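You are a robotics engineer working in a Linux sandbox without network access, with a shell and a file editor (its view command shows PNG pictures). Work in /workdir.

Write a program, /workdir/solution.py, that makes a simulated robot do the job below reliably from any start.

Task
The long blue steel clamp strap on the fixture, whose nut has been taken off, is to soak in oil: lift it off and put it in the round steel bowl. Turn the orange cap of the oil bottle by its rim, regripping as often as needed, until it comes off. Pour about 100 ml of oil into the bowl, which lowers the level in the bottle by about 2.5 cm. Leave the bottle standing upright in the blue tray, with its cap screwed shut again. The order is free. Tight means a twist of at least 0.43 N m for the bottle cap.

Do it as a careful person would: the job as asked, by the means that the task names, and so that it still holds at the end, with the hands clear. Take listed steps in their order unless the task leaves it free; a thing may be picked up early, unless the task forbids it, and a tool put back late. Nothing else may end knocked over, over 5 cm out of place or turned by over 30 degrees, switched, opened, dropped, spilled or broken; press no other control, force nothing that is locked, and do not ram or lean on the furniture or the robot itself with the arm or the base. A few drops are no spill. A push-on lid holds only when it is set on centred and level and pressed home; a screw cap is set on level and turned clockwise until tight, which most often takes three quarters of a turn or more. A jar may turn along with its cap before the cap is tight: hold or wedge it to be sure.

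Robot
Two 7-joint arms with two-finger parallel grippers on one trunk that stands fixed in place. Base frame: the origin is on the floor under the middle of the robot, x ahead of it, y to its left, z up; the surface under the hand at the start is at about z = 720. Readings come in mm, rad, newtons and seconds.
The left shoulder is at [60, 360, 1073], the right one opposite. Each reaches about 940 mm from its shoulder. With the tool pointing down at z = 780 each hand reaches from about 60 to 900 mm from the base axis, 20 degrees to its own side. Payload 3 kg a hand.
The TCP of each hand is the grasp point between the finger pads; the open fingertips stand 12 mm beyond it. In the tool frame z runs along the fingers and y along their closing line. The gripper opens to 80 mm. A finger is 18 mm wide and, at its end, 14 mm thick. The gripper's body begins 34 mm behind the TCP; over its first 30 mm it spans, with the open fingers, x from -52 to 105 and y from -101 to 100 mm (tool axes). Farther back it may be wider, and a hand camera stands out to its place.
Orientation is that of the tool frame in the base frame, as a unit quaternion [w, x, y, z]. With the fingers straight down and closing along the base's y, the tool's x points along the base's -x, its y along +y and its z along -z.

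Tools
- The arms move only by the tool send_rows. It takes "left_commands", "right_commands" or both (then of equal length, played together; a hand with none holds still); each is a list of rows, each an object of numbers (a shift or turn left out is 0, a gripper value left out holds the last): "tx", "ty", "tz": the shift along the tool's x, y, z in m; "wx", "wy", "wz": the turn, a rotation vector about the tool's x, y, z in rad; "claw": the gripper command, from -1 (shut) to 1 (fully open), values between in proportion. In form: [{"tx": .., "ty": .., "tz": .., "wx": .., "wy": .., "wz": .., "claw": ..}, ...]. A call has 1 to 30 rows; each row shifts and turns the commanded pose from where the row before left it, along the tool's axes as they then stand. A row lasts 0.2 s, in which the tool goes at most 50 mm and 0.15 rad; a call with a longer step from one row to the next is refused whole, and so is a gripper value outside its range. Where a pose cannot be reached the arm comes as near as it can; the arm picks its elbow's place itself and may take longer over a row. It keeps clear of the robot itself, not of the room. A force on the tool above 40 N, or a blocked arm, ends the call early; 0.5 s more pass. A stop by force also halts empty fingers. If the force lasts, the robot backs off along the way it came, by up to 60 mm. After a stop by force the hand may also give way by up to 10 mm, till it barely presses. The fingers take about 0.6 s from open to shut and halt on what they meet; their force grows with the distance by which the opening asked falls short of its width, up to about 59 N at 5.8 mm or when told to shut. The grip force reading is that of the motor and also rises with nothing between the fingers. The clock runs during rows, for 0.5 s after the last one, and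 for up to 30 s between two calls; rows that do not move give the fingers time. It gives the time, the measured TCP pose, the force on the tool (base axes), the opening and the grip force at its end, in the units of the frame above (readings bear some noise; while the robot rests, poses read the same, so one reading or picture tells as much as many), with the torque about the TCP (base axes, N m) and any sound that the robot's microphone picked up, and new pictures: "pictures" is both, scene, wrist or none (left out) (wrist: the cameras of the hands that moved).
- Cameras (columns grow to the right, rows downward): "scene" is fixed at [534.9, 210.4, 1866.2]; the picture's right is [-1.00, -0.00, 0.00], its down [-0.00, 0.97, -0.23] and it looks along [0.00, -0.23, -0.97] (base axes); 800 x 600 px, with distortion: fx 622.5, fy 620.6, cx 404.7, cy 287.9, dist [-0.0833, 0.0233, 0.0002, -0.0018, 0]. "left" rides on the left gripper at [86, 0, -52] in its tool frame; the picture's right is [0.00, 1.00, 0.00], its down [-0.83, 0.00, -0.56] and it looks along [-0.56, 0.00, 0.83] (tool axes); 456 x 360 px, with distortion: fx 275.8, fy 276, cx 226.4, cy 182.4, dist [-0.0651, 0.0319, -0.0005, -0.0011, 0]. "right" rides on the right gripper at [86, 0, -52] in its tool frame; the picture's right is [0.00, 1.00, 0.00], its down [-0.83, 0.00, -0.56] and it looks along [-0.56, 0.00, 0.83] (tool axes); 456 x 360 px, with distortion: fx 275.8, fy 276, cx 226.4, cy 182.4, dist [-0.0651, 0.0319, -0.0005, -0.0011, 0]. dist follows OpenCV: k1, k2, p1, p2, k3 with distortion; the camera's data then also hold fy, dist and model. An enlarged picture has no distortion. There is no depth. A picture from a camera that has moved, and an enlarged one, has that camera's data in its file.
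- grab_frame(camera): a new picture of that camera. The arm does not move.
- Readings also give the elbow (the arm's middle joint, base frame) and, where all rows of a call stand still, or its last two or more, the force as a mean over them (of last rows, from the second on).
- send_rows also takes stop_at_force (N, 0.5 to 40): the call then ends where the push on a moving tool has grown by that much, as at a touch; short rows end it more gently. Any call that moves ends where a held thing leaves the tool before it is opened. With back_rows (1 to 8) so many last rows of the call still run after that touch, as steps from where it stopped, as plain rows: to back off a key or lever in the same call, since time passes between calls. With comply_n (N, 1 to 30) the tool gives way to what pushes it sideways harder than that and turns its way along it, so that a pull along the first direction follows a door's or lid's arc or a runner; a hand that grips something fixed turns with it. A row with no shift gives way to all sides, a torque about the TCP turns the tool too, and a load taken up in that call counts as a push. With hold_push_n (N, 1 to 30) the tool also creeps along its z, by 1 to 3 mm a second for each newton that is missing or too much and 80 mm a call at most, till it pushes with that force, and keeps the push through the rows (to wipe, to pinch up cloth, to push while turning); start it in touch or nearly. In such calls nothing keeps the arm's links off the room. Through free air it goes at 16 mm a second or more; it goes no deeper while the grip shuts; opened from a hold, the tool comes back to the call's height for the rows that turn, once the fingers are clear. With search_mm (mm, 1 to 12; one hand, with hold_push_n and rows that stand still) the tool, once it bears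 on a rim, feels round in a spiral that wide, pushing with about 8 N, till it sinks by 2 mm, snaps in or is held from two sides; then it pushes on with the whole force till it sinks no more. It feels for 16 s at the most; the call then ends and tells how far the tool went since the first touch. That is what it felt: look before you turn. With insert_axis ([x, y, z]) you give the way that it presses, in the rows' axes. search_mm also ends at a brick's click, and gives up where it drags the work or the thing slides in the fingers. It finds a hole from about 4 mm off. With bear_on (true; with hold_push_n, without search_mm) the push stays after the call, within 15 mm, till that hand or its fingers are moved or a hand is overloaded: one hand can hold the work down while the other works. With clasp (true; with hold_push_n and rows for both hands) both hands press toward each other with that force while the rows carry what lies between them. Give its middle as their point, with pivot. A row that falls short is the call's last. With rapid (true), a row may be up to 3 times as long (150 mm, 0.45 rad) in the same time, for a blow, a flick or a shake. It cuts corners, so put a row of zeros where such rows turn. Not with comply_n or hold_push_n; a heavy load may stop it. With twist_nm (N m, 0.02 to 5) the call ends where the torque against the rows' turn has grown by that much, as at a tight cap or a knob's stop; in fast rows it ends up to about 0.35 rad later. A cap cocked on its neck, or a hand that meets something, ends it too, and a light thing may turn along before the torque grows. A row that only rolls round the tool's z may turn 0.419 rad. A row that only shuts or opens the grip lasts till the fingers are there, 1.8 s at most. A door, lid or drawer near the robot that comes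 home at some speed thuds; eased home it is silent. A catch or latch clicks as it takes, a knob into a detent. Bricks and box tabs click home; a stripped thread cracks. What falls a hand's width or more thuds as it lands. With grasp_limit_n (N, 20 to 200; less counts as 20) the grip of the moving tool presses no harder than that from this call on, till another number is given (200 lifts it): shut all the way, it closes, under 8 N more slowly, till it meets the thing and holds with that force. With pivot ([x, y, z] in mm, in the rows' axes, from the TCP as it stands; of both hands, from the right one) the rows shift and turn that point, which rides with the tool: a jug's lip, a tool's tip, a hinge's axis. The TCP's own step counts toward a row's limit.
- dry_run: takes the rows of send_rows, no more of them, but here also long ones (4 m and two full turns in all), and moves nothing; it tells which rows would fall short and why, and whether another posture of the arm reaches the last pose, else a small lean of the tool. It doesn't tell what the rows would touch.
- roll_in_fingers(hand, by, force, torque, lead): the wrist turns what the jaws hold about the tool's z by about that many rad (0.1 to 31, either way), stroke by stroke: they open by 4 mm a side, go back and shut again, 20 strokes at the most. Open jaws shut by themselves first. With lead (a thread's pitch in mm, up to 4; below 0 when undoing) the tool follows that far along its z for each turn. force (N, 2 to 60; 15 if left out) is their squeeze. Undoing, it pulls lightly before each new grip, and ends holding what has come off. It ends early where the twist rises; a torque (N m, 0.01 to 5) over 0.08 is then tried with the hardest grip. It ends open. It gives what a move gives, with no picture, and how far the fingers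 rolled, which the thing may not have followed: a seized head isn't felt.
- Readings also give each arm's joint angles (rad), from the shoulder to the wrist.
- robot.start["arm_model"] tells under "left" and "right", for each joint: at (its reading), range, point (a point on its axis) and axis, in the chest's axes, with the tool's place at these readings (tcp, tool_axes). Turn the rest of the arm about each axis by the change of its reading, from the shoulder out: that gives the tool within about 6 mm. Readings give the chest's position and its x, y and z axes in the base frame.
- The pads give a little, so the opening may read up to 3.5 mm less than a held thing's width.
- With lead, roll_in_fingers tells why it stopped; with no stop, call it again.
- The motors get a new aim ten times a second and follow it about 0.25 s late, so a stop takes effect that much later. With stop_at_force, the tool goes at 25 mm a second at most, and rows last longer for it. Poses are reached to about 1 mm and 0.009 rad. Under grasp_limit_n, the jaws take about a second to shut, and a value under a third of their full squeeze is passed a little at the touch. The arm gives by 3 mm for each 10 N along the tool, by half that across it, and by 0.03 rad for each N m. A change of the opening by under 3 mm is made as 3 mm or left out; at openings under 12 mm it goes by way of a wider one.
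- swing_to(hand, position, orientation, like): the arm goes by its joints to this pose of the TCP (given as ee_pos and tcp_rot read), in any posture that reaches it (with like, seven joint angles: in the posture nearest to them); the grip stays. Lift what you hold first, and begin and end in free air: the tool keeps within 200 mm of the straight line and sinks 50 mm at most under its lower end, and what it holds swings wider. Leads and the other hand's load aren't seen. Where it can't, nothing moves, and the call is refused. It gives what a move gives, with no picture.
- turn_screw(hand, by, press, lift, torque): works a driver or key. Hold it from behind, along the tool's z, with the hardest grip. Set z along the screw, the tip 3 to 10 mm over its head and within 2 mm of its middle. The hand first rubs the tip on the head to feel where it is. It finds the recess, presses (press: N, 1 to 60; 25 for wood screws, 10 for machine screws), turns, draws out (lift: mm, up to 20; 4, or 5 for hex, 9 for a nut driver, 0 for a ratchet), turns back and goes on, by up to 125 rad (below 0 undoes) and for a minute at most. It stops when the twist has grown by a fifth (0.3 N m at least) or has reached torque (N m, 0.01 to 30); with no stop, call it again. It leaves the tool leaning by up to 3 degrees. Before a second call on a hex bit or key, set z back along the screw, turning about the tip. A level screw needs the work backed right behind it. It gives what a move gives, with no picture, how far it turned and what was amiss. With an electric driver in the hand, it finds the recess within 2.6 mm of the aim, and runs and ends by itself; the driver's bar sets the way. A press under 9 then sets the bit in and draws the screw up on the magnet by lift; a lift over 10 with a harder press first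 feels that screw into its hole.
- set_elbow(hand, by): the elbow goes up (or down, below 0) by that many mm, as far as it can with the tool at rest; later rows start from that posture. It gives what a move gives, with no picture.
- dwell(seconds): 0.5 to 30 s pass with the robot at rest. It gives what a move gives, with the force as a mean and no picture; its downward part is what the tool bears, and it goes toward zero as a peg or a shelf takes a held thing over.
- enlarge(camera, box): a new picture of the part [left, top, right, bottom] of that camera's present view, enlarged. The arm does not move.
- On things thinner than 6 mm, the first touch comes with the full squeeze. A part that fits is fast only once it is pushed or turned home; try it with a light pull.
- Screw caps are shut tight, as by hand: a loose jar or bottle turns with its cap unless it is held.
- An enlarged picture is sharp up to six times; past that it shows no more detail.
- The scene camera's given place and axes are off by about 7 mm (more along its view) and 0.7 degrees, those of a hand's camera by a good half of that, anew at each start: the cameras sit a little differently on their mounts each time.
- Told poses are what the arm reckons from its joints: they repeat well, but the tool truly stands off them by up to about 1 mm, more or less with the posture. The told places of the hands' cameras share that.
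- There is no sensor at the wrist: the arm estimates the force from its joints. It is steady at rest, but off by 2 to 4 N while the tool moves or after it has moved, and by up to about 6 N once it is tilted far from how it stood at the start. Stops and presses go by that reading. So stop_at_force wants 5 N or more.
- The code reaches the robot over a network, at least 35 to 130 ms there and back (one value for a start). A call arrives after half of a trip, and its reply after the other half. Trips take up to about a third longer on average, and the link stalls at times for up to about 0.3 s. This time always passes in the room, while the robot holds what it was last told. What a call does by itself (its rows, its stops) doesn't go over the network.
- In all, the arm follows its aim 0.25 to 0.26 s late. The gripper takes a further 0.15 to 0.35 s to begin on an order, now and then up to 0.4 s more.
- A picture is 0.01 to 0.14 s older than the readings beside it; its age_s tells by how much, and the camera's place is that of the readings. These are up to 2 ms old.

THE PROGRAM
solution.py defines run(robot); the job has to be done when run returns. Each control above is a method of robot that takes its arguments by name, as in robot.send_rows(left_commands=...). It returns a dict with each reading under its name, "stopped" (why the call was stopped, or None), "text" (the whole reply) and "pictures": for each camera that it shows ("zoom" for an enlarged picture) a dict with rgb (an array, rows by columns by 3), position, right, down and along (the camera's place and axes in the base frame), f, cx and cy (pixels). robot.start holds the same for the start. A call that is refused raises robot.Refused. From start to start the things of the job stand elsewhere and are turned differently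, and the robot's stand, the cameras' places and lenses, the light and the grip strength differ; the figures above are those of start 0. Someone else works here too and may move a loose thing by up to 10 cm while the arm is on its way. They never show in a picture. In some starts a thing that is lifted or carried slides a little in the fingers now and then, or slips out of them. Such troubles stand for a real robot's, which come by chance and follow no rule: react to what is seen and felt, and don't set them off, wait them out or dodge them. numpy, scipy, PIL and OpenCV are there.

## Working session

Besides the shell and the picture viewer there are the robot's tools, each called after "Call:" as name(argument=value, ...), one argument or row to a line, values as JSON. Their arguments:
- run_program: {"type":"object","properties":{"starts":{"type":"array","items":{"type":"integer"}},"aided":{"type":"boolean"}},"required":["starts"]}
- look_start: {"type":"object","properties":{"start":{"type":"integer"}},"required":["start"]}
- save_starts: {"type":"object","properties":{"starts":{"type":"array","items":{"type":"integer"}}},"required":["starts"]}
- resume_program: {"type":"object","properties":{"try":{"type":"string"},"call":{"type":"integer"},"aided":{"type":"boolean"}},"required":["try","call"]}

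Start 0 reads:
t: 0.0
left_ee_pos: [491.1, 274.3, 1157.6]
left_tcp_rot: [0.0, 0.001, 1.0, 0.0]
left_force: [0.0, 0.0, 0.0]
left_ft_torque: [0.0, 0.0, 0.0]
left_opening: 80.1
left_grip_force: 0.0
left_joint angles: [0.066, -0.382, 0.113, 2.244, 0.044, 1.278, 0.157]
left_elbow: [18.0, 353.0, 1396.9]
right_ee_pos: [496.6, -212.9, 1144.6]
right_tcp_rot: [0.0, 0.0, 1.0, 0.0]
right_force: [0.0, 0.0, 0.0]
right_ft_torque: [0.0, 0.0, 0.0]
right_opening: 80.1
right_grip_force: 0.0
right_joint angles: [0.159, -0.311, 0.15, 2.211, 0.049, 1.239, 0.284]
right_elbow: [39.0, -351.0, 1398.8]
chest position: [0.1, -0.1, 1073.0]
chest axes: [[1.0, -0.0002, 0.0], [0.0002, 1.0, 0.0], [0.0, 0.0, 1.0]]
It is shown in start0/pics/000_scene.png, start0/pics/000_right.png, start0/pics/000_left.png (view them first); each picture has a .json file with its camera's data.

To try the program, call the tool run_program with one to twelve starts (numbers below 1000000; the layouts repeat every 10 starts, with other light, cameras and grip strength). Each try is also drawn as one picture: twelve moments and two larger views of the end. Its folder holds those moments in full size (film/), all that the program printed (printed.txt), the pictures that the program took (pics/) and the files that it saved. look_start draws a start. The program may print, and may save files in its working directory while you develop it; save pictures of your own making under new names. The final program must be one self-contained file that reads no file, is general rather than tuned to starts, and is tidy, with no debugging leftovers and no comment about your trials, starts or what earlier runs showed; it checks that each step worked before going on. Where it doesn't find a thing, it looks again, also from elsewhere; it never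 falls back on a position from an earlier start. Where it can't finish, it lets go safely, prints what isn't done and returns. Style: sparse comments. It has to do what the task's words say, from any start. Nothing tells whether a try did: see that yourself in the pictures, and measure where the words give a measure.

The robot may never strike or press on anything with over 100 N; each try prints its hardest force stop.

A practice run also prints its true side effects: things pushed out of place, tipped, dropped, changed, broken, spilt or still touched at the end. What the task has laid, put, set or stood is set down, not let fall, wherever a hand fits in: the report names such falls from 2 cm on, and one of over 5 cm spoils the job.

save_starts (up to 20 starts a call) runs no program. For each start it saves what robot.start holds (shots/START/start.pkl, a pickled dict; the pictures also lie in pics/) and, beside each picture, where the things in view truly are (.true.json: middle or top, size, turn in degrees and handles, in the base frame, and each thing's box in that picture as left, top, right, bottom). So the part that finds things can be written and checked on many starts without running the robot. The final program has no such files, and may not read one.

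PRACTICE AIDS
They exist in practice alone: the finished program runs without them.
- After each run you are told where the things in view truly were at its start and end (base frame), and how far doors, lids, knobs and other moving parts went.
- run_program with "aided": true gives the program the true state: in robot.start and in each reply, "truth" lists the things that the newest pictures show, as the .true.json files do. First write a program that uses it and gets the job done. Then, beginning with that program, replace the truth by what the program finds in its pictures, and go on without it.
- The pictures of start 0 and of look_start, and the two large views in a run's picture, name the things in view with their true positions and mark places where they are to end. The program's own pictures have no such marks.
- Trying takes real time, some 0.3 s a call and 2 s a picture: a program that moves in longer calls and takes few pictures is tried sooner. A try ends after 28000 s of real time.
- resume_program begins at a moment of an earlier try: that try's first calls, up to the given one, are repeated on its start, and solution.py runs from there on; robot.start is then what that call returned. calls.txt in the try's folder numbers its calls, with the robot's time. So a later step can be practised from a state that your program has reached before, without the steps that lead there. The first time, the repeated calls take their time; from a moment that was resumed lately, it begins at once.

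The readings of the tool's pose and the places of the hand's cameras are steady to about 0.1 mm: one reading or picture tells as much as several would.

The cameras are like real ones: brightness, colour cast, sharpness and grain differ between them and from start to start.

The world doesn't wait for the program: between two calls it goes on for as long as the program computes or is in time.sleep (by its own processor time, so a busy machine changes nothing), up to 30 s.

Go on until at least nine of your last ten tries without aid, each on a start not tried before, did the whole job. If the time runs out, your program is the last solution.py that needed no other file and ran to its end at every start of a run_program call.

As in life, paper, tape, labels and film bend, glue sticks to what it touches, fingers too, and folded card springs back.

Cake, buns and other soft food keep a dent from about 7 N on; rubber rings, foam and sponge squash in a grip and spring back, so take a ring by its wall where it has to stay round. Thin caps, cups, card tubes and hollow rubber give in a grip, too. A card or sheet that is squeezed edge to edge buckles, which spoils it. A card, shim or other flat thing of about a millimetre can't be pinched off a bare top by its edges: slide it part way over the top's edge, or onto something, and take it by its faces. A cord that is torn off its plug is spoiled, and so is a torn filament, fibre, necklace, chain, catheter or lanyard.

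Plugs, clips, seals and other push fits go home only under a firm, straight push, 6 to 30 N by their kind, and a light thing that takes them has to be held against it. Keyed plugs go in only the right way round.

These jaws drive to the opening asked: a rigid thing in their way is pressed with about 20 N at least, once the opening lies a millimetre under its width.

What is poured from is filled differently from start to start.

```bash
cd /workdir; ls -laR . | head -50; cat start0/pics/*.json; nproc; free -g; python3 -c "import cv2, scipy, numpy; print(cv2.__version__, scipy.__version__, numpy.__version__)"
```

```text
.:
total 16
drwxr-xr-x  4 agent agent 4096 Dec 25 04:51 .
drwxr-xr-x 22 root  root  4096 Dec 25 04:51 ..
drwxr-xr-x  2 agent agent 4096 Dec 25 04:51 pics
drwxr-xr-x  3 agent agent 4096 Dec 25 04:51 start0

./pics:
total 8
drwxr-xr-x 2 agent agent 4096 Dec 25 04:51 .
drwxr-xr-x 4 agent agent 4096 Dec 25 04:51 ..

./start0:
total 12
drwxr-xr-x 3 agent agent 4096 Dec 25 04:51 .
drwxr-xr-x 4 agent agent 4096 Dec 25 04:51 ..
drwxr-xr-x 2 agent agent 4096 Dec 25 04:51 pics

./start0/pics:
total 1116
drwxr-xr-x 2 agent agent   4096 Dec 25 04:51 .
drwxr-xr-x 3 agent agent   4096 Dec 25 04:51 ..
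-rw-r--r-- 1 agent agent    274 Jan  1  1970 000_left.json
-rw-r--r-- 1 agent agent 220285 Jan  1  1970 000_left.png
-rw-r--r-- 1 agent agent    274 Jan  1  1970 000_right.json
-rw-r--r-- 1 agent agent 245872 Jan  1  1970 000_right.png
-rw-r--r-- 1 agent agent    273 Jan  1  1970 000_scene.json
-rw-r--r-- 1 agent agent 649492 Jan  1  1970 000_scene.png
{"position": [404.8, 274.7, 1208.5], "right": [-0.0001, 1.0, -0.0004], "down": [0.8274, 0.0003, 0.5616], "along": [0.5616, -0.0002, -0.8274], "f": 275.8, "cx": 226.4, "cy": 182.4, "fy": 276.0, "dist": [-0.0651, 0.0319, -0.0005, -0.0011, 0], "model": "radial", "age_s": 0.08}{"position": [411.0, -213.2, 1195.9], "right": [-0.0021, 1.0, -0.0005], "down": [0.8281, 0.002, 0.5606], "along": [0.5606, 0.0007, -0.8281], "f": 275.8, "cx": 226.4, "cy": 182.4, "fy": 276.0, "dist": [-0.0651, 0.0319, -0.0005, -0.0011, 0], "model": "radial", "age_s": 0.067}{"position": [534.9, 210.4, 1866.2], "right": [-1.0, -0.0023, 0.0], "down": [-0.0022, 0.9733, -0.2294], "along": [0.0005, -0.2294, -0.9733], "f": 622.5, "cx": 404.7, "cy": 287.9, "fy": 620.6, "dist": [-0.0833, 0.0233, 0.0002, -0.0018, 0], "model": "radial", "age_s": 0.079}2
               total        used        free      shared  buff/cache   available
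Mem:               3           0           3           0           0           3
Swap:              0           0           0
4.12.0 1.16.1 2.3.5
```

View /workdir/start0/pics/000_scene.png

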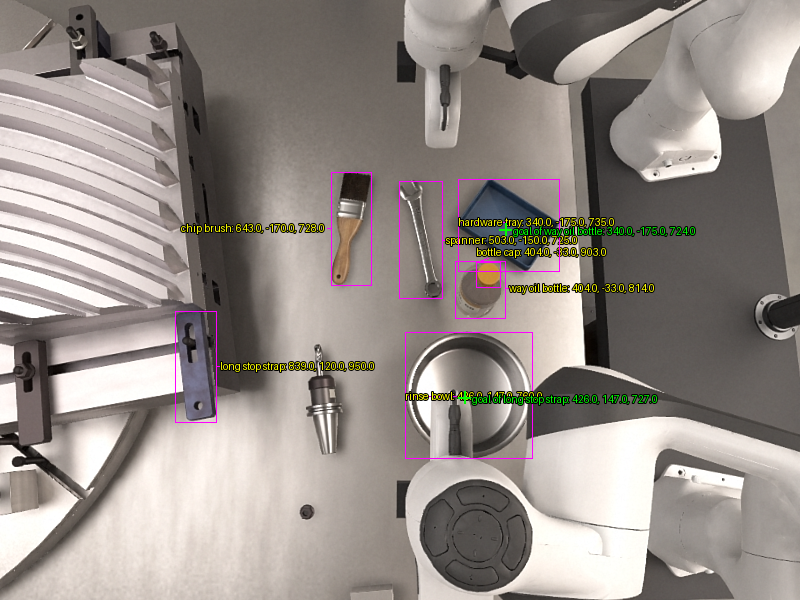

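View /workdir/start0/pics/000_right.png

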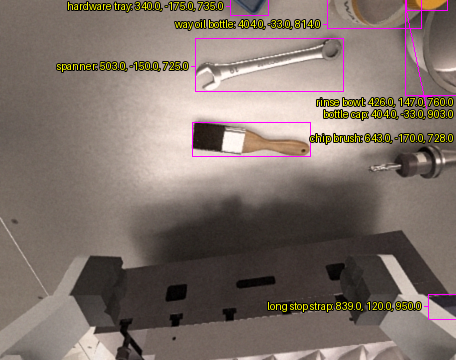

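View /workdir/start0/pics/000_left.png

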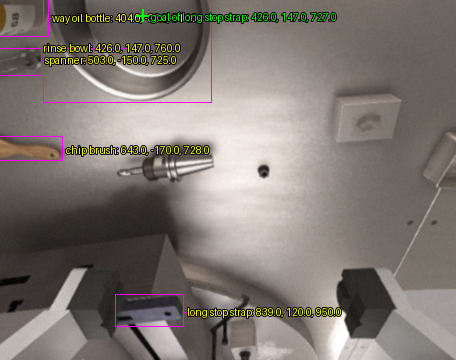

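Call:
save_starts(
  starts=[0,1,2,3,4,5,6,7,8,9,10,11,12,13,14,15,16,17,18,19],
)

```text
shots/0: start.pkl, pics/000_scene.true.json, pics/000_right.true.json, pics/000_left.true.json
shots/1: start.pkl, pics/000_scene.true.json, pics/000_right.true.json, pics/000_left.true.json
shots/2: start.pkl, pics/000_scene.true.json, pics/000_right.true.json, pics/000_left.true.json
shots/3: start.pkl, pics/000_scene.true.json, pics/000_right.true.json, pics/000_left.true.json
shots/4: start.pkl, pics/000_scene.true.json, pics/000_right.true.json, pics/000_left.true.json
shots/5: start.pkl, pics/000_scene.true.json, pics/000_right.true.json, pics/000_left.true.json
shots/6: start.pkl, pics/000_scene.true.json, pics/000_right.true.json, pics/000_left.true.json
shots/7: start.pkl, pics/000_scene.true.json, pics/000_right.true.json, pics/000_left.true.json
shots/8: start.pkl, pics/000_scene.true.json, pics/000_right.true.json, pics/000_left.true.json
shots/9: start.pkl, pics/000_scene.true.json, pics/000_right.true.json, pics/000_left.true.json
shots/10: start.pkl, pics/000_scene.true.json, pics/000_right.true.json, pics/000_left.true.json
shots/11: start.pkl, pics/000_scene.true.json, pics/000_right.true.json, pics/000_left.true.json
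shots/12: start.pkl, pics/000_scene.true.json, pics/000_right.true.json, pics/000_left.true.json
shots/13: start.pkl, pics/000_scene.true.json, pics/000_right.true.json, pics/000_left.true.json
shots/14: start.pkl, pics/000_scene.true.json, pics/000_right.true.json, pics/000_left.true.json
shots/15: start.pkl, pics/000_scene.true.json, pics/000_right.true.json, pics/000_left.true.json
shots/16: start.pkl, pics/000_scene.true.json, pics/000_right.true.json, pics/000_left.true.json
shots/17: start.pkl, pics/000_scene.true.json, pics/000_right.true.json, pics/000_left.true.json
shots/18: start.pkl, pics/000_scene.true.json, pics/000_right.true.json, pics/000_left.true.json
shots/19: start.pkl, pics/000_scene.true.json, pics/000_right.true.json, pics/000_left.true.json
```

```bash
cd /workdir; ls shots/0 shots/0/pics; cat shots/0/pics/000_scene.true.json; echo; python3 -c "
import pickle, numpy as np
d=pickle.load(open('shots/0/start.pkl','rb'))
for k,v in d.items():
    if k=='pictures':
        for c,p in v.items():
            print(c,{a:(b.shape if a=='rgb' else b) for a,b in p.items()})
    else: print(k,':',v)
"
```

```text
shots/0:
pics
start.pkl

shots/0/pics:
000_left.json
000_left.png
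000_left.true.json
000_right.json
000_right.png
000_right.true.json
000_scene.json
000_scene.png
000_scene.true.json
{"time_s": 0.0, "things": [{"name": "long stop strap", "centre": [839.0, 120.0, 950.0], "size": [157.0, 38.0, 20.0], "yaw": -79.0, "tilt": 0, "foot_top_z": [940.0, 960.0], "box": [175, 311, 216, 422]}, {"name": "rinse bowl", "centre": [426.0, 147.0, 760.0], "size": [212.0, 207.0, 81.0], "yaw": 173.0, "tilt": 0, "foot_top_z": [720.0, 801.0], "box": [405, 332, 532, 458]}, {"name": "way oil bottle", "centre": [404.0, -33.0, 814.0], "size": [74.0, 74.0, 188.0], "yaw": 90.0, "tilt": 0, "foot_top_z": [720.0, 908.0], "box": [455, 261, 505, 318]}, {"name": "nut tray", "top": [340.0, -175.0, 724.0], "size": [154.0, 104.0], "yaw": -34.0}, {"name": "bottle cap", "centre": [404.0, -33.0, 903.0], "size": [36.0, 36.0, 16.0], "yaw": 90.0, "tilt": 0, "foot_top_z": [895.0, 911.0], "box": [476, 262, 500, 287]}, {"name": "spanner", "centre": [503.0, -150.0, 725.0], "size": [235.0, 44.0, 12.0], "yaw": -78.0, "tilt": 1, "foot_top_z": [718.0, 733.0], "handles": [[503.0, -151.0, 725.0]], "box": [399, 181, 442, 298]}, {"name": "chip brush", "centre": [643.0, -170.0, 728.0], "size": [220.0, 51.0, 17.0], "yaw": -98.0, "tilt": 0, "foot_top_z": [720.0, 737.0], "handles": [[652.0, -106.0, 728.0]], "box": [331, 172, 371, 285]}, {"name": "hardware tray", "centre": [340.0, -175.0, 735.0], "size": [160.0, 110.0, 30.0], "yaw": -34.0, "tilt": 0, "foot_top_z": [720.0, 750.0], "box": [458, 179, 559, 271]}]}
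stopped : None
text : t: 0.0
left_ee_pos: [491.1, 274.3, 1157.6]
left_tcp_rot: [0.0, 0.001, 1.0, 0.0]
left_force: [0.0, 0.0, 0.0]
left_ft_torque: [0.0, 0.0, 0.0]
left_opening: 80.1
left_grip_force: 0.0
left_joint angles: [0.066, -0.382, 0.113, 2.244, 0.044, 1.278, 0.157]
left_elbow: [18.0, 353.0, 1396.9]
right_ee_pos: [496.6, -212.9, 1144.6]
right_tcp_rot: [0.0, 0.0, 1.0, 0.0]
right_force: [0.0, 0.0, 0.0]
right_ft_torque: [0.0, 0.0, 0.0]
right_opening: 80.1
right_grip_force: 0.0
right_joint angles: [0.159, -0.311, 0.15, 2.211, 0.049, 1.239, 0.284]
right_elbow: [39.0, -351.0, 1398.8]
chest position: [0.1, -0.1, 1073.0]
chest axes: [[1.0, -0.0002, 0.0], [0.0002, 1.0, 0.0], [0.0, 0.0, 1.0]]
t : 0.0
left_ee_pos : [491.1, 274.3, 1157.6]
left_tcp_rot : [0.0, 0.001, 1.0, 0.0]
left_force : [0.0, 0.0, 0.0]
left_ft_torque : [0.0, 0.0, 0.0]
left_opening : 80.1
left_grip_force : 0.0
left_joint angles : [0.066, -0.382, 0.113, 2.244, 0.044, 1.278, 0.157]
left_elbow : [18.0, 353.0, 1396.9]
right_ee_pos : [496.6, -212.9, 1144.6]
right_tcp_rot : [0.0, 0.0, 1.0, 0.0]
right_force : [0.0, 0.0, 0.0]
right_ft_torque : [0.0, 0.0, 0.0]
right_opening : 80.1
right_grip_force : 0.0
right_joint angles : [0.159, -0.311, 0.15, 2.211, 0.049, 1.239, 0.284]
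right_elbow : [39.0, -351.0, 1398.8]
chest position : [0.1, -0.1, 1073.0]
chest axes : [[1.0, -0.0002, 0.0], [0.0002, 1.0, 0.0], [0.0, 0.0, 1.0]]
scene {'position': array([ 534.9,  210.4, 1866.2]), 'right': array([-1.    , -0.0023,  0.    ]), 'down': array([-0.0022,  0.9733, -0.2294]), 'along': array([ 5.000e-04, -2.294e-01, -9.733e-01]), 'f': 622.5, 'cx': 404.7, 'cy': 287.9, 'fy': 620.6, 'dist': array([-0.0833,  0.0233,  0.0002, -0.0018,  0.    ]), 'model': 'radial', 'age_s': 0.079, 'rgb': (600, 800, 3)}
right {'position': array([ 411. , -213.2, 1195.9]), 'right': array([-2.1e-03,  1.0e+00, -5.0e-04]), 'down': array([0.8281, 0.002 , 0.5606]), 'along': array([ 5.606e-01,  7.000e-04, -8.281e-01]), 'f': 275.8, 'cx': 226.4, 'cy': 182.4, 'fy': 276.0, 'dist': array([-0.0651,  0.0319, -0.0005, -0.0011,  0.    ]), 'model': 'radial', 'age_s': 0.067, 'rgb': (360, 456, 3)}
left {'position': array([ 404.8,  274.7, 1208.5]), 'right': array([-1.e-04,  1.e+00, -4.e-04]), 'down': array([8.274e-01, 3.000e-04, 5.616e-01]), 'along': array([ 5.616e-01, -2.000e-04, -8.274e-01]), 'f': 275.8, 'cx': 226.4, 'cy': 182.4, 'fy': 276.0, 'dist': array([-0.0651,  0.0319, -0.0005, -0.0011,  0.    ]), 'model': 'radial', 'age_s': 0.08, 'rgb': (360, 456, 3)}
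arm_model : {'left': {'at': [0.06597, -0.38188, 0.11257, 2.24397, 0.04363, 1.27688, 0.15638], 'range': [[-2.86234, 2.86234], [-1.72788, 1.72788], [-2.86234, 2.86234], [0.10472, 3.03687], [-2.86234, 2.86234], [-0.57596, 3.12414], [-3.64774, 2.07694]], 'point': [[60.0, 360.0, 0.0], [60.0, 360.0, 0.0], [-57.5, 367.8, 293.2], [17.8, 353.5, 323.8], [403.8, 288.4, 291.7], [403.8, 288.4, 291.7], [490.8, 274.5, 184.7]], 'axis': [[0.0, 0.0, -1.0], [0.066, 0.9978, 0.0], [0.3718, -0.0246, -0.928], [0.1696, 0.9846, 0.0419], [-0.9454, 0.1506, 0.2891], [0.1573, 0.9876, 0.0001], [-0.0006, 0.0, 1.0]], 'slides': [False, False, False, False, False, False, False], 'tcp': [490.8, 274.5, 84.7], 'tool_axes': [[-1.0, 0.0016, -0.0006], [0.0016, 1.0, 0.0], [0.0006, 0.0, -1.0]]}, 'right': {'at': [0.15848, -0.31119, 0.1494, 2.21098, 0.04852, 1.23953, 0.28501], 'range': [[-2.86234, 2.86234], [-1.72788, 1.72788], [-2.86234, 2.86234], [0.10472, 3.03687], [-2.86234, 2.86234], [-0.57596, 3.12414], [-3.64774, 2.07694]], 'point': [[60.0, -360.0, 0.0], [60.0, -360.0, 0.0], [-35.5, -375.3, 300.8], [39.2, -350.9, 325.8], [412.2, -237.4, 278.6], [412.2, -237.4, 278.6], [496.6, -212.6, 171.6]], 'axis': [[0.0, 0.0, 1.0], [-0.1578, 0.9875, 0.0], [-0.3023, -0.0483, 0.952], [-0.2961, 0.9541, -0.0456], [0.9073, 0.266, -0.3258], [-0.2813, 0.9596, 0.0002], [-0.0006, 0.0, -1.0]], 'slides': [False, False, False, False, False, False, False], 'tcp': [496.6, -212.6, 71.6], 'tool_axes': [[-1.0, -0.0001, 0.0006], [-0.0001, 1.0, 0.0], [-0.0006, 0.0, -1.0]]}}
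```

```bash
cd /workdir; mkdir -p v; python3 -c "
from PIL import Image
for g in range(3):
    im=Image.new('RGB',(1600,1200))
    for k in range(4):
        i=g*4+k
        im.paste(Image.open(f'shots/{i}/pics/000_scene.png'),((k%2)*800,(k//2)*600))
    im.save(f'v/m{g}.png')
"
```

```text
(no output)
```

View /workdir/v/m0.png

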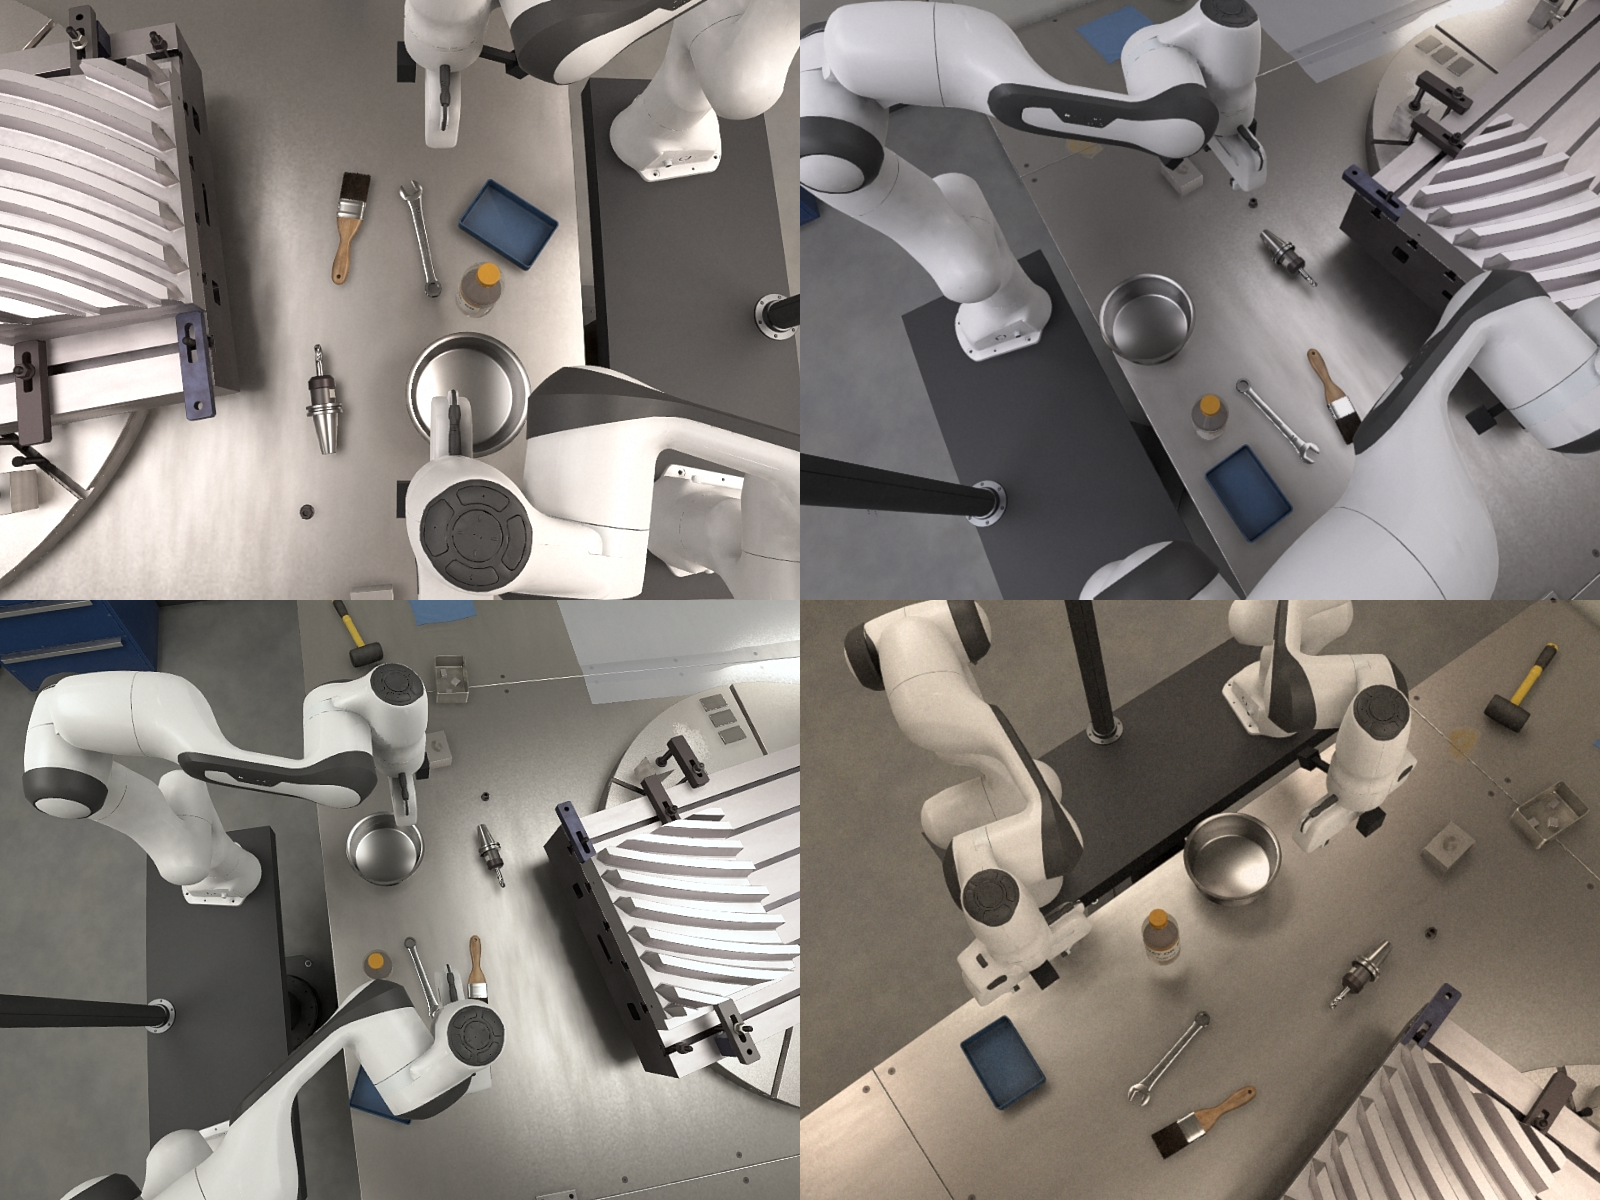

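View /workdir/v/m1.png

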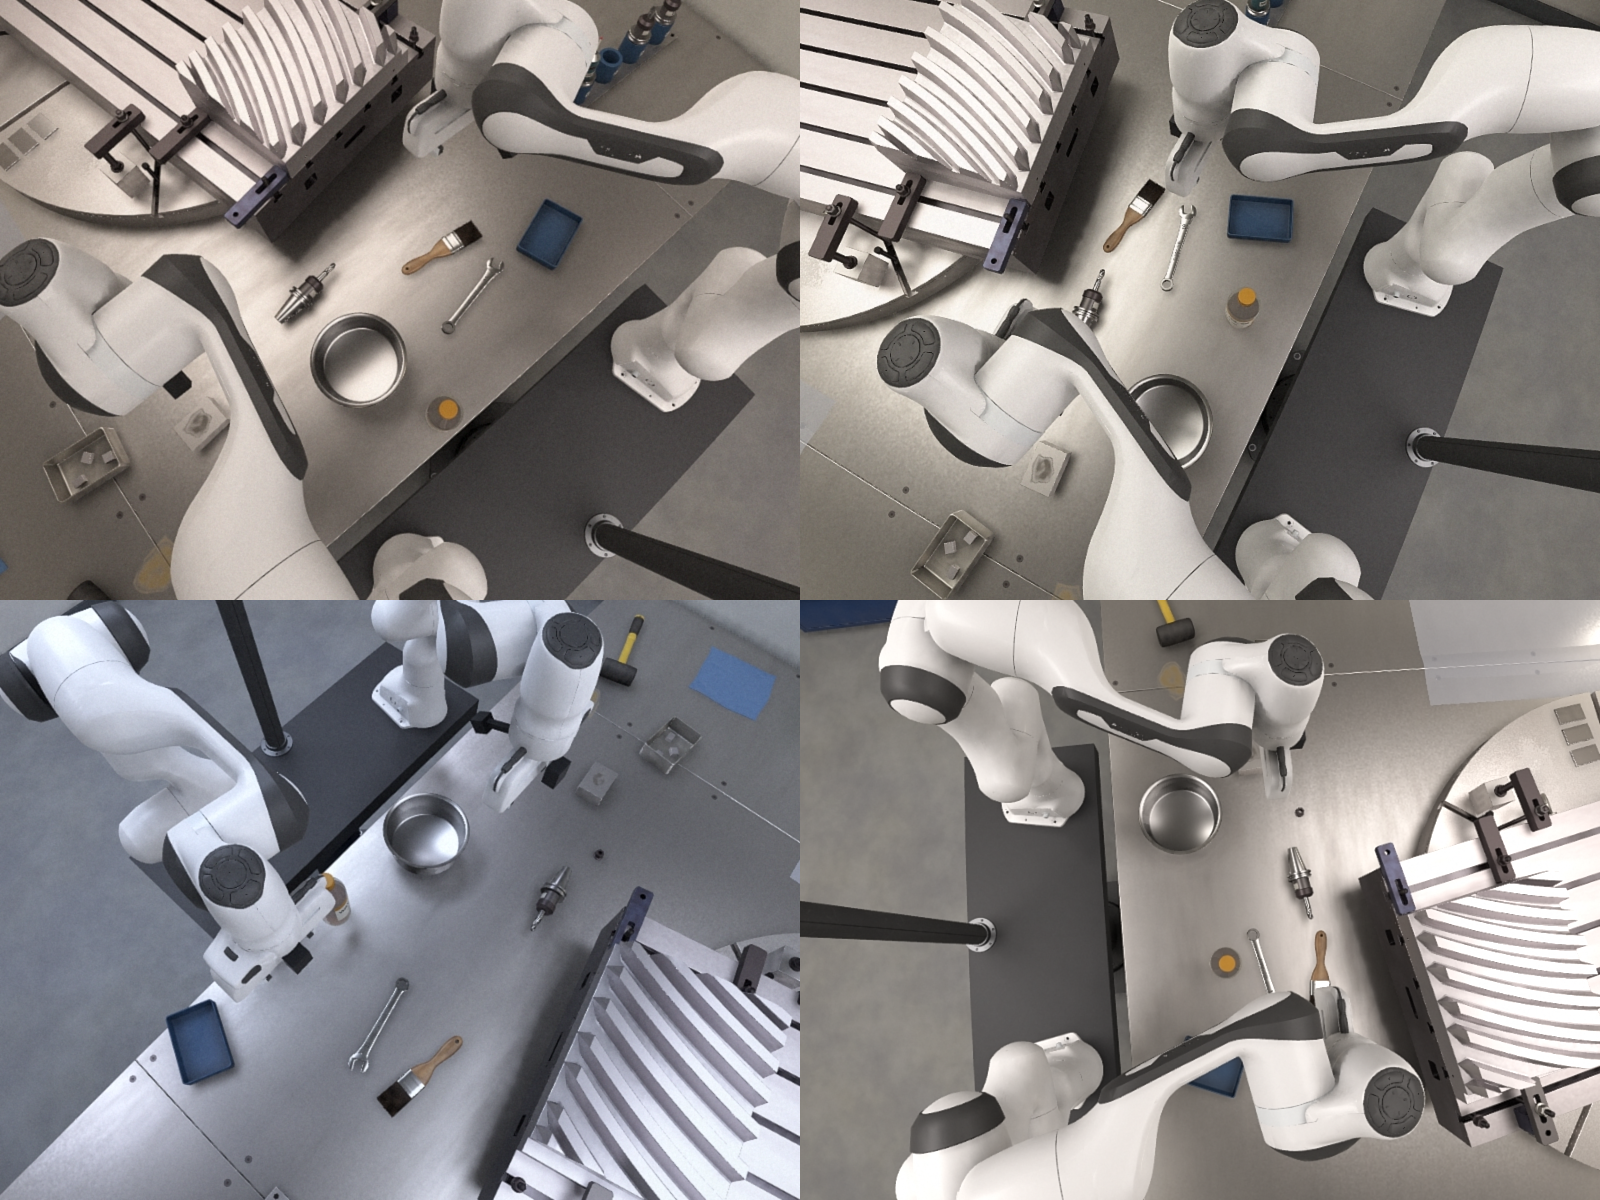

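View /workdir/v/m2.png

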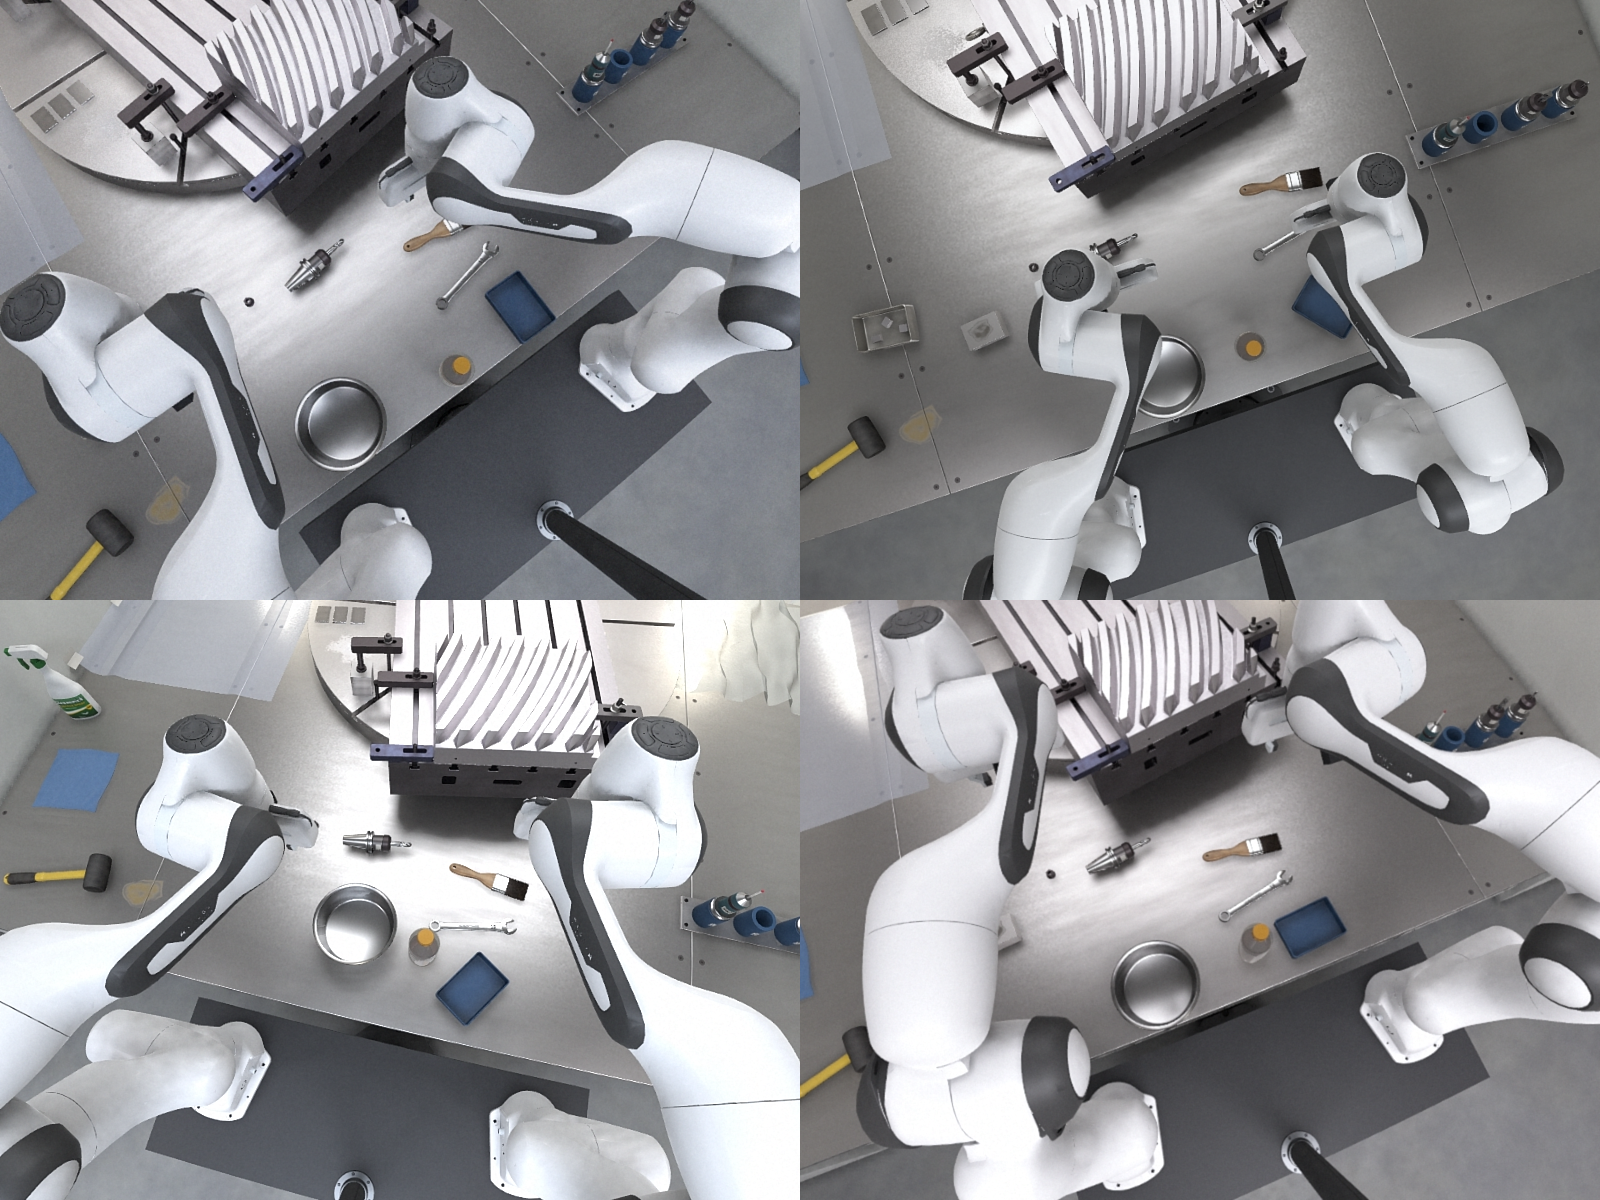

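```bash
cd /workdir; python3 -c "
import json,pickle
for i in range(20):
    d=pickle.load(open(f'shots/{i}/start.pkl','rb'))
    print('---',i, d['left_ee_pos'], d['right_ee_pos'], d['chest position'], d['pictures']['scene']['position'], d['pictures']['scene']['along'], d['pictures']['scene']['f'])
    for t in json.load(open(f'shots/{i}/pics/000_scene.true.json'))['things']:
        if t['name'] in ('nut tray',) or (i>=10 and t['name'] in ('spanner','chip brush')): continue
        print('  ',t['name'],t.get('centre',t.get('top')),t['size'],t['yaw'],t.get('foot_top_z'))
"
```

```text
--- 0 [491.1, 274.3, 1157.6] [496.6, -212.9, 1144.6] [0.1, -0.1, 1073.0] [ 534.9  210.4 1866.2] [ 5.000e-04 -2.294e-01 -9.733e-01] 622.5
   long stop strap [839.0, 120.0, 950.0] [157.0, 38.0, 20.0] -79.0 [940.0, 960.0]
   rinse bowl [426.0, 147.0, 760.0] [212.0, 207.0, 81.0] 173.0 [720.0, 801.0]
   way oil bottle [404.0, -33.0, 814.0] [74.0, 74.0, 188.0] 90.0 [720.0, 908.0]
   bottle cap [404.0, -33.0, 903.0] [36.0, 36.0, 16.0] 90.0 [895.0, 911.0]
   spanner [503.0, -150.0, 725.0] [235.0, 44.0, 12.0] -78.0 [718.0, 733.0]
   chip brush [643.0, -170.0, 728.0] [220.0, 51.0, 17.0] -98.0 [720.0, 737.0]
   hardware tray [340.0, -175.0, 735.0] [160.0, 110.0, 30.0] -34.0 [720.0, 750.0]
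--- 1 [500.3, 209.3, 1157.7] [620.1, -324.1, 1177.2] [-0.0, -0.2, 1073.0] [ 197.3 -260.3 1834.2] [ 0.2215  0.3814 -0.8975] 505.6
   long stop strap [839.0, 120.0, 950.0] [157.0, 38.0, 20.0] -79.0 [940.0, 960.0]
   rinse bowl [302.0, 174.0, 760.0] [212.0, 207.0, 81.0] 22.0 [720.0, 801.0]
   way oil bottle [308.0, -84.0, 814.0] [74.0, 74.0, 188.0] 53.0 [720.0, 908.0]
   front right flange nut [942.0, -403.0, 971.0] [23.0, 26.0, 18.0] -79.0 [962.0, 980.0]
   front right clamp stud [942.0, -403.0, 956.0] [22.0, 26.0, 82.0] -79.0 [915.0, 996.0]
   front left clamp stud [845.0, 88.0, 948.0] [22.0, 26.0, 66.0] -79.0 [915.0, 981.0]
   bottle cap [308.0, -84.0, 903.0] [36.0, 36.0, 16.0] 53.0 [895.0, 911.0]
   ball-nose milling tool [675.0, 154.0, 750.0] [63.0, 63.0, 192.0] 8.0 [712.0, 789.0]
--- 2 [516.1, 320.9, 1192.1] [543.1, -129.0, 1136.2] [-0.1, 0.3, 1073.0] [ 456.   -98.4 1982.7] [ 0.0452  0.2669 -0.9627] 467.0
   long stop strap [939.0, 270.0, 950.0] [157.0, 38.0, 20.0] -79.0 [940.0, 960.0]
   rinse bowl [482.0, 356.0, 760.0] [212.0, 207.0, 81.0] 121.0 [720.0, 801.0]
   way oil bottle [421.0, 41.0, 814.0] [74.0, 74.0, 188.0] -163.0 [720.0, 908.0]
   bottle cap [421.0, 41.0, 903.0] [36.0, 36.0, 16.0] -163.0 [895.0, 911.0]
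   spanner [533.0, 0.0, 725.0] [235.0, 44.0, 12.0] -78.0 [718.0, 733.0]
   chip brush [673.0, -20.0, 728.0] [220.0, 51.0, 17.0] -98.0 [720.0, 737.0]
--- 3 [537.2, 27.8, 1246.0] [399.7, -467.2, 1145.1] [0.1, 0.1, 1073.0] [ 853.6 -485.4 2272.5] [-0.3042  0.2493 -0.9194] 766.1
   long stop strap [839.0, 20.0, 950.0] [157.0, 38.0, 20.0] -79.0 [940.0, 960.0]
   rinse bowl [311.0, 8.0, 760.0] [212.0, 207.0, 81.0] 173.0 [720.0, 801.0]
   way oil bottle [366.0, -226.0, 814.0] [74.0, 74.0, 188.0] 68.0 [720.0, 908.0]
   bottle cap [366.0, -226.0, 903.0] [36.0, 36.0, 16.0] 68.0 [895.0, 911.0]
   front left clamp stud [845.0, -12.0, 948.0] [22.0, 26.0, 66.0] -79.0 [915.0, 981.0]
   hardware tray [361.0, -627.0, 735.0] [160.0, 110.0, 30.0] 176.0 [720.0, 750.0]
--- 4 [582.3, 378.3, 1206.1] [551.6, -150.4, 1243.9] [0.3, -0.1, 1073.0] [ 248.9  213.5 1885.7] [ 0.235  -0.1992 -0.9514] 506.2
   long stop strap [839.0, 120.0, 950.0] [157.0, 38.0, 20.0] -79.0 [940.0, 960.0]
   rinse bowl [461.0, 163.0, 760.0] [212.0, 207.0, 81.0] 71.0 [720.0, 801.0]
   way oil bottle [253.0, 98.0, 814.0] [74.0, 74.0, 188.0] -133.0 [720.0, 908.0]
--- 5 [596.0, 230.4, 1146.9] [497.4, -209.4, 1179.1] [0.0, 0.0, 1073.0] [ 311.8  144.3 1884.2] [ 0.1132 -0.2275 -0.9672] 491.1
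   long stop strap [839.0, 20.0, 950.0] [157.0, 38.0, 20.0] -79.0 [940.0, 960.0]
   rinse bowl [388.0, 211.0, 760.0] [212.0, 207.0, 81.0] 25.0 [720.0, 801.0]
   way oil bottle [346.0, -95.0, 814.0] [74.0, 74.0, 188.0] 155.0 [720.0, 908.0]
   bottle cap [346.0, -95.0, 903.0] [36.0, 36.0, 16.0] 155.0 [895.0, 911.0]
   front left clamp stud [845.0, -12.0, 948.0] [22.0, 26.0, 66.0] -79.0 [915.0, 981.0]
   front left flange nut [700.0, 250.0, 729.0] [23.0, 26.0, 18.0] -90.0 [720.0, 738.0]
   ball-nose milling tool [675.0, 54.0, 750.0] [63.0, 63.0, 192.0] 8.0 [712.0, 789.0]
   aluminium test block [580.0, 420.0, 740.0] [100.0, 70.0, 40.0] -85.0 [720.0, 760.0]
--- 6 [554.9, -0.9, 1244.6] [443.5, -434.3, 1165.0] [0.0, -0.2, 1072.8] [ 738.4 -490.4 1955.2] [-0.2598  0.3097 -0.9147] 546.5
   long stop strap [839.0, 70.0, 950.0] [157.0, 38.0, 20.0] -79.0 [940.0, 960.0]
   rinse bowl [343.0, 35.0, 760.0] [212.0, 207.0, 81.0] -146.0 [720.0, 801.0]
   way oil bottle [299.0, -250.0, 814.0] [74.0, 74.0, 188.0] 143.0 [720.0, 908.0]
   bottle cap [299.0, -250.0, 903.0] [36.0, 36.0, 16.0] 143.0 [895.0, 911.0]
   front left clamp stud [845.0, 38.0, 948.0] [22.0, 26.0, 66.0] -79.0 [915.0, 981.0]
--- 7 [553.9, 239.8, 1167.5] [586.9, -268.5, 1200.1] [0.1, -0.2, 1073.0] [ 410.3  -98.2 1963.4] [ 0.0141  0.143  -0.9896] 483.4
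   long stop strap [839.0, 20.0, 950.0] [157.0, 38.0, 20.0] -79.0 [940.0, 960.0]
   rinse bowl [382.0, 255.0, 760.0] [212.0, 207.0, 81.0] -148.0 [720.0, 801.0]
   way oil bottle [457.0, -127.0, 814.0] [74.0, 74.0, 188.0] -11.0 [720.0, 908.0]
   bottle cap [457.0, -127.0, 903.0] [36.0, 36.0, 16.0] -11.0 [895.0, 911.0]
   front left clamp stud [845.0, -12.0, 948.0] [22.0, 26.0, 66.0] -79.0 [915.0, 981.0]
--- 8 [523.4, 368.1, 1218.6] [543.0, -134.1, 1142.6] [0.2, -0.2, 1072.9] [ 240.6  137.5 1926.7] [ 0.2182 -0.1557 -0.9634] 479.1
   long stop strap [839.0, 70.0, 950.0] [157.0, 38.0, 20.0] -79.0 [940.0, 960.0]
   rinse bowl [307.0, 270.0, 760.0] [212.0, 207.0, 81.0] -19.0 [720.0, 801.0]
   way oil bottle [249.0, -17.0, 814.0] [74.0, 74.0, 188.0] -162.0 [720.0, 908.0]
   bottle cap [249.0, -17.0, 903.0] [36.0, 36.0, 16.0] -162.0 [895.0, 911.0]
   front left clamp stud [845.0, 38.0, 948.0] [22.0, 26.0, 66.0] -79.0 [915.0, 981.0]
   chip brush [566.0, -220.0, 728.0] [220.0, 51.0, 17.0] -98.0 [720.0, 737.0]
   spanner [427.0, -200.0, 725.0] [235.0, 44.0, 12.0] -78.0 [718.0, 733.0]
--- 9 [525.6, 117.4, 1234.5] [527.2, -337.0, 1181.4] [-0.0, 0.0, 1072.9] [ 408.   -30.9 2284.6] [ 0.0654 -0.0221 -0.9976] 593.0
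   long stop strap [839.0, 120.0, 950.0] [157.0, 38.0, 20.0] -79.0 [940.0, 960.0]
   rinse bowl [322.0, 109.0, 760.0] [212.0, 207.0, 81.0] 170.0 [720.0, 801.0]
   way oil bottle [321.0, -121.0, 814.0] [74.0, 74.0, 188.0] 31.0 [720.0, 908.0]
   bottle cap [321.0, -121.0, 903.0] [36.0, 36.0, 16.0] 31.0 [895.0, 911.0]
   front left clamp stud [845.0, 88.0, 948.0] [22.0, 26.0, 66.0] -79.0 [915.0, 981.0]
--- 10 [456.1, 275.1, 1157.5] [522.6, -231.0, 1211.0] [-0.1, 0.0, 1073.0] [ 185.5  -33.6 1840.1] [ 0.3358  0.0763 -0.9388] 429.4
   long stop strap [839.0, 120.0, 950.0] [157.0, 38.0, 20.0] -79.0 [940.0, 960.0]
   rinse bowl [426.0, 147.0, 760.0] [212.0, 207.0, 81.0] 173.0 [720.0, 801.0]
   way oil bottle [404.0, -33.0, 814.0] [74.0, 74.0, 188.0] 90.0 [720.0, 908.0]
   bottle cap [404.0, -33.0, 903.0] [36.0, 36.0, 16.0] 90.0 [895.0, 911.0]
--- 11 [646.9, 258.0, 1237.9] [534.3, -208.9, 1240.6] [0.0, -0.1, 1073.1] [ 133.8  112.3 1840.9] [ 0.3264 -0.127  -0.9366] 442.0
   long stop strap [839.0, 120.0, 950.0] [157.0, 38.0, 20.0] -79.0 [940.0, 960.0]
   rinse bowl [302.0, 174.0, 760.0] [212.0, 207.0, 81.0] 22.0 [720.0, 801.0]
   way oil bottle [308.0, -84.0, 814.0] [74.0, 74.0, 188.0] 53.0 [720.0, 908.0]
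   front left clamp stud [845.0, 88.0, 948.0] [22.0, 26.0, 66.0] -79.0 [915.0, 981.0]
   bottle cap [308.0, -84.0, 903.0] [36.0, 36.0, 16.0] 53.0 [895.0, 911.0]
--- 12 [482.2, 317.2, 1182.4] [474.7, -101.8, 1219.1] [0.1, 0.0, 1073.1] [ 958.6  -29.6 1916.2] [-0.401   0.1103 -0.9094] 673.1
   long stop strap [939.0, 270.0, 950.0] [157.0, 38.0, 20.0] -79.0 [940.0, 960.0]
   rinse bowl [482.0, 356.0, 760.0] [212.0, 207.0, 81.0] 121.0 [720.0, 801.0]
   way oil bottle [421.0, 41.0, 814.0] [74.0, 74.0, 188.0] -163.0 [720.0, 908.0]
   bottle cap [421.0, 41.0, 903.0] [36.0, 36.0, 16.0] -163.0 [895.0, 911.0]
--- 13 [483.2, -40.7, 1217.5] [480.6, -496.5, 1165.3] [-0.3, -0.1, 1073.0] [ 871.5 -525.4 2260. ] [-0.3088  0.2731 -0.9111] 766.1
   long stop strap [839.0, 20.0, 950.0] [157.0, 38.0, 20.0] -79.0 [940.0, 960.0]
   rinse bowl [311.0, 8.0, 760.0] [212.0, 207.0, 81.0] 173.0 [720.0, 801.0]
   way oil bottle [366.0, -226.0, 814.0] [74.0, 74.0, 188.0] 68.0 [720.0, 908.0]
   bottle cap [366.0, -226.0, 903.0] [36.0, 36.0, 16.0] 68.0 [895.0, 911.0]
--- 14 [533.1, 306.4, 1190.3] [602.4, -117.5, 1143.2] [0.1, 0.1, 1072.8] [ 469.   -23.3 1955.9] [ 0.0663 -0.0174 -0.9976] 396.7
   long stop strap [839.0, 120.0, 950.0] [157.0, 38.0, 20.0] -79.0 [940.0, 960.0]
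   rinse bowl [461.0, 163.0, 760.0] [212.0, 207.0, 81.0] 71.0 [720.0, 801.0]
   way oil bottle [253.0, 98.0, 814.0] [74.0, 74.0, 188.0] -133.0 [720.0, 908.0]
   front left clamp stud [845.0, 88.0, 948.0] [22.0, 26.0, 66.0] -79.0 [915.0, 981.0]
   tyre mould segment [1019.0, -132.0, 1006.0] [405.0, 300.0, 132.0] -79.0 [940.0, 1072.0]
--- 15 [590.4, 203.4, 1209.8] [596.5, -362.1, 1191.0] [-0.1, -0.1, 1072.9] [ 330.   -59.9 1904.2] [ 0.1157  0.117  -0.9864] 432.7
   long stop strap [839.0, 20.0, 950.0] [157.0, 38.0, 20.0] -79.0 [940.0, 960.0]
   rinse bowl [388.0, 211.0, 760.0] [212.0, 207.0, 81.0] 25.0 [720.0, 801.0]
   way oil bottle [346.0, -95.0, 814.0] [74.0, 74.0, 188.0] 155.0 [720.0, 908.0]
   front left clamp stud [845.0, -12.0, 948.0] [22.0, 26.0, 66.0] -79.0 [915.0, 981.0]
   front right flange nut [942.0, -503.0, 971.0] [23.0, 26.0, 18.0] -79.0 [962.0, 980.0]
--- 16 [557.8, 6.6, 1226.3] [441.6, -511.5, 1188.1] [0.1, 0.0, 1073.0] [ 249.2 -319.5 1989.4] [ 0.1251  0.1906 -0.9737] 395.1
   long stop strap [839.0, 70.0, 950.0] [157.0, 38.0, 20.0] -79.0 [940.0, 960.0]
   rinse bowl [343.0, 35.0, 760.0] [212.0, 207.0, 81.0] -146.0 [720.0, 801.0]
   way oil bottle [299.0, -250.0, 814.0] [74.0, 74.0, 188.0] 143.0 [720.0, 908.0]
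   bottle cap [299.0, -250.0, 903.0] [36.0, 36.0, 16.0] 143.0 [895.0, 911.0]
   front left clamp stud [845.0, 38.0, 948.0] [22.0, 26.0, 66.0] -79.0 [915.0, 981.0]
--- 17 [624.2, 200.0, 1147.9] [568.3, -248.4, 1168.1] [-0.1, -0.2, 1073.0] [ 290.3  112.7 1936.1] [ 0.2126 -0.222  -0.9516] 368.1
   long stop strap [839.0, 20.0, 950.0] [157.0, 38.0, 20.0] -79.0 [940.0, 960.0]
   rinse bowl [382.0, 255.0, 760.0] [212.0, 207.0, 81.0] -148.0 [720.0, 801.0]
   way oil bottle [457.0, -127.0, 814.0] [74.0, 74.0, 188.0] -11.0 [720.0, 908.0]
   bottle cap [457.0, -127.0, 903.0] [36.0, 36.0, 16.0] -11.0 [895.0, 911.0]
   front left clamp stud [845.0, -12.0, 948.0] [22.0, 26.0, 66.0] -79.0 [915.0, 981.0]
   ball-nose milling tool [675.0, 54.0, 750.0] [63.0, 63.0, 192.0] 8.0 [712.0, 789.0]
   front left flange nut [700.0, 250.0, 729.0] [23.0, 26.0, 18.0] -90.0 [720.0, 738.0]
--- 18 [557.2, 386.4, 1152.3] [585.8, -176.2, 1160.0] [0.1, -0.1, 1072.9] [ 176.6  210.9 1900.9] [ 0.2566 -0.194  -0.9468] 504.6
   long stop strap [839.0, 70.0, 950.0] [157.0, 38.0, 20.0] -79.0 [940.0, 960.0]
   rinse bowl [307.0, 270.0, 760.0] [212.0, 207.0, 81.0] -19.0 [720.0, 801.0]
   way oil bottle [249.0, -17.0, 814.0] [74.0, 74.0, 188.0] -162.0 [720.0, 908.0]
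   front left clamp stud [845.0, 38.0, 948.0] [22.0, 26.0, 66.0] -79.0 [915.0, 981.0]
   aluminium test block [580.0, 470.0, 740.0] [100.0, 70.0, 40.0] -85.0 [720.0, 760.0]
--- 19 [635.5, 158.4, 1201.2] [465.1, -222.0, 1184.6] [0.1, -0.2, 1072.8] [ 754.6 -259.  2248.4] [-0.2543  0.209  -0.9443] 766.1
   long stop strap [839.0, 120.0, 950.0] [157.0, 38.0, 20.0] -79.0 [940.0, 960.0]
   rinse bowl [322.0, 109.0, 760.0] [212.0, 207.0, 81.0] 170.0 [720.0, 801.0]
   way oil bottle [321.0, -121.0, 814.0] [74.0, 74.0, 188.0] 31.0 [720.0, 908.0]
   bottle cap [321.0, -121.0, 903.0] [36.0, 36.0, 16.0] 31.0 [895.0, 911.0]
   front left clamp stud [845.0, 88.0, 948.0] [22.0, 26.0, 66.0] -79.0 [915.0, 981.0]
```

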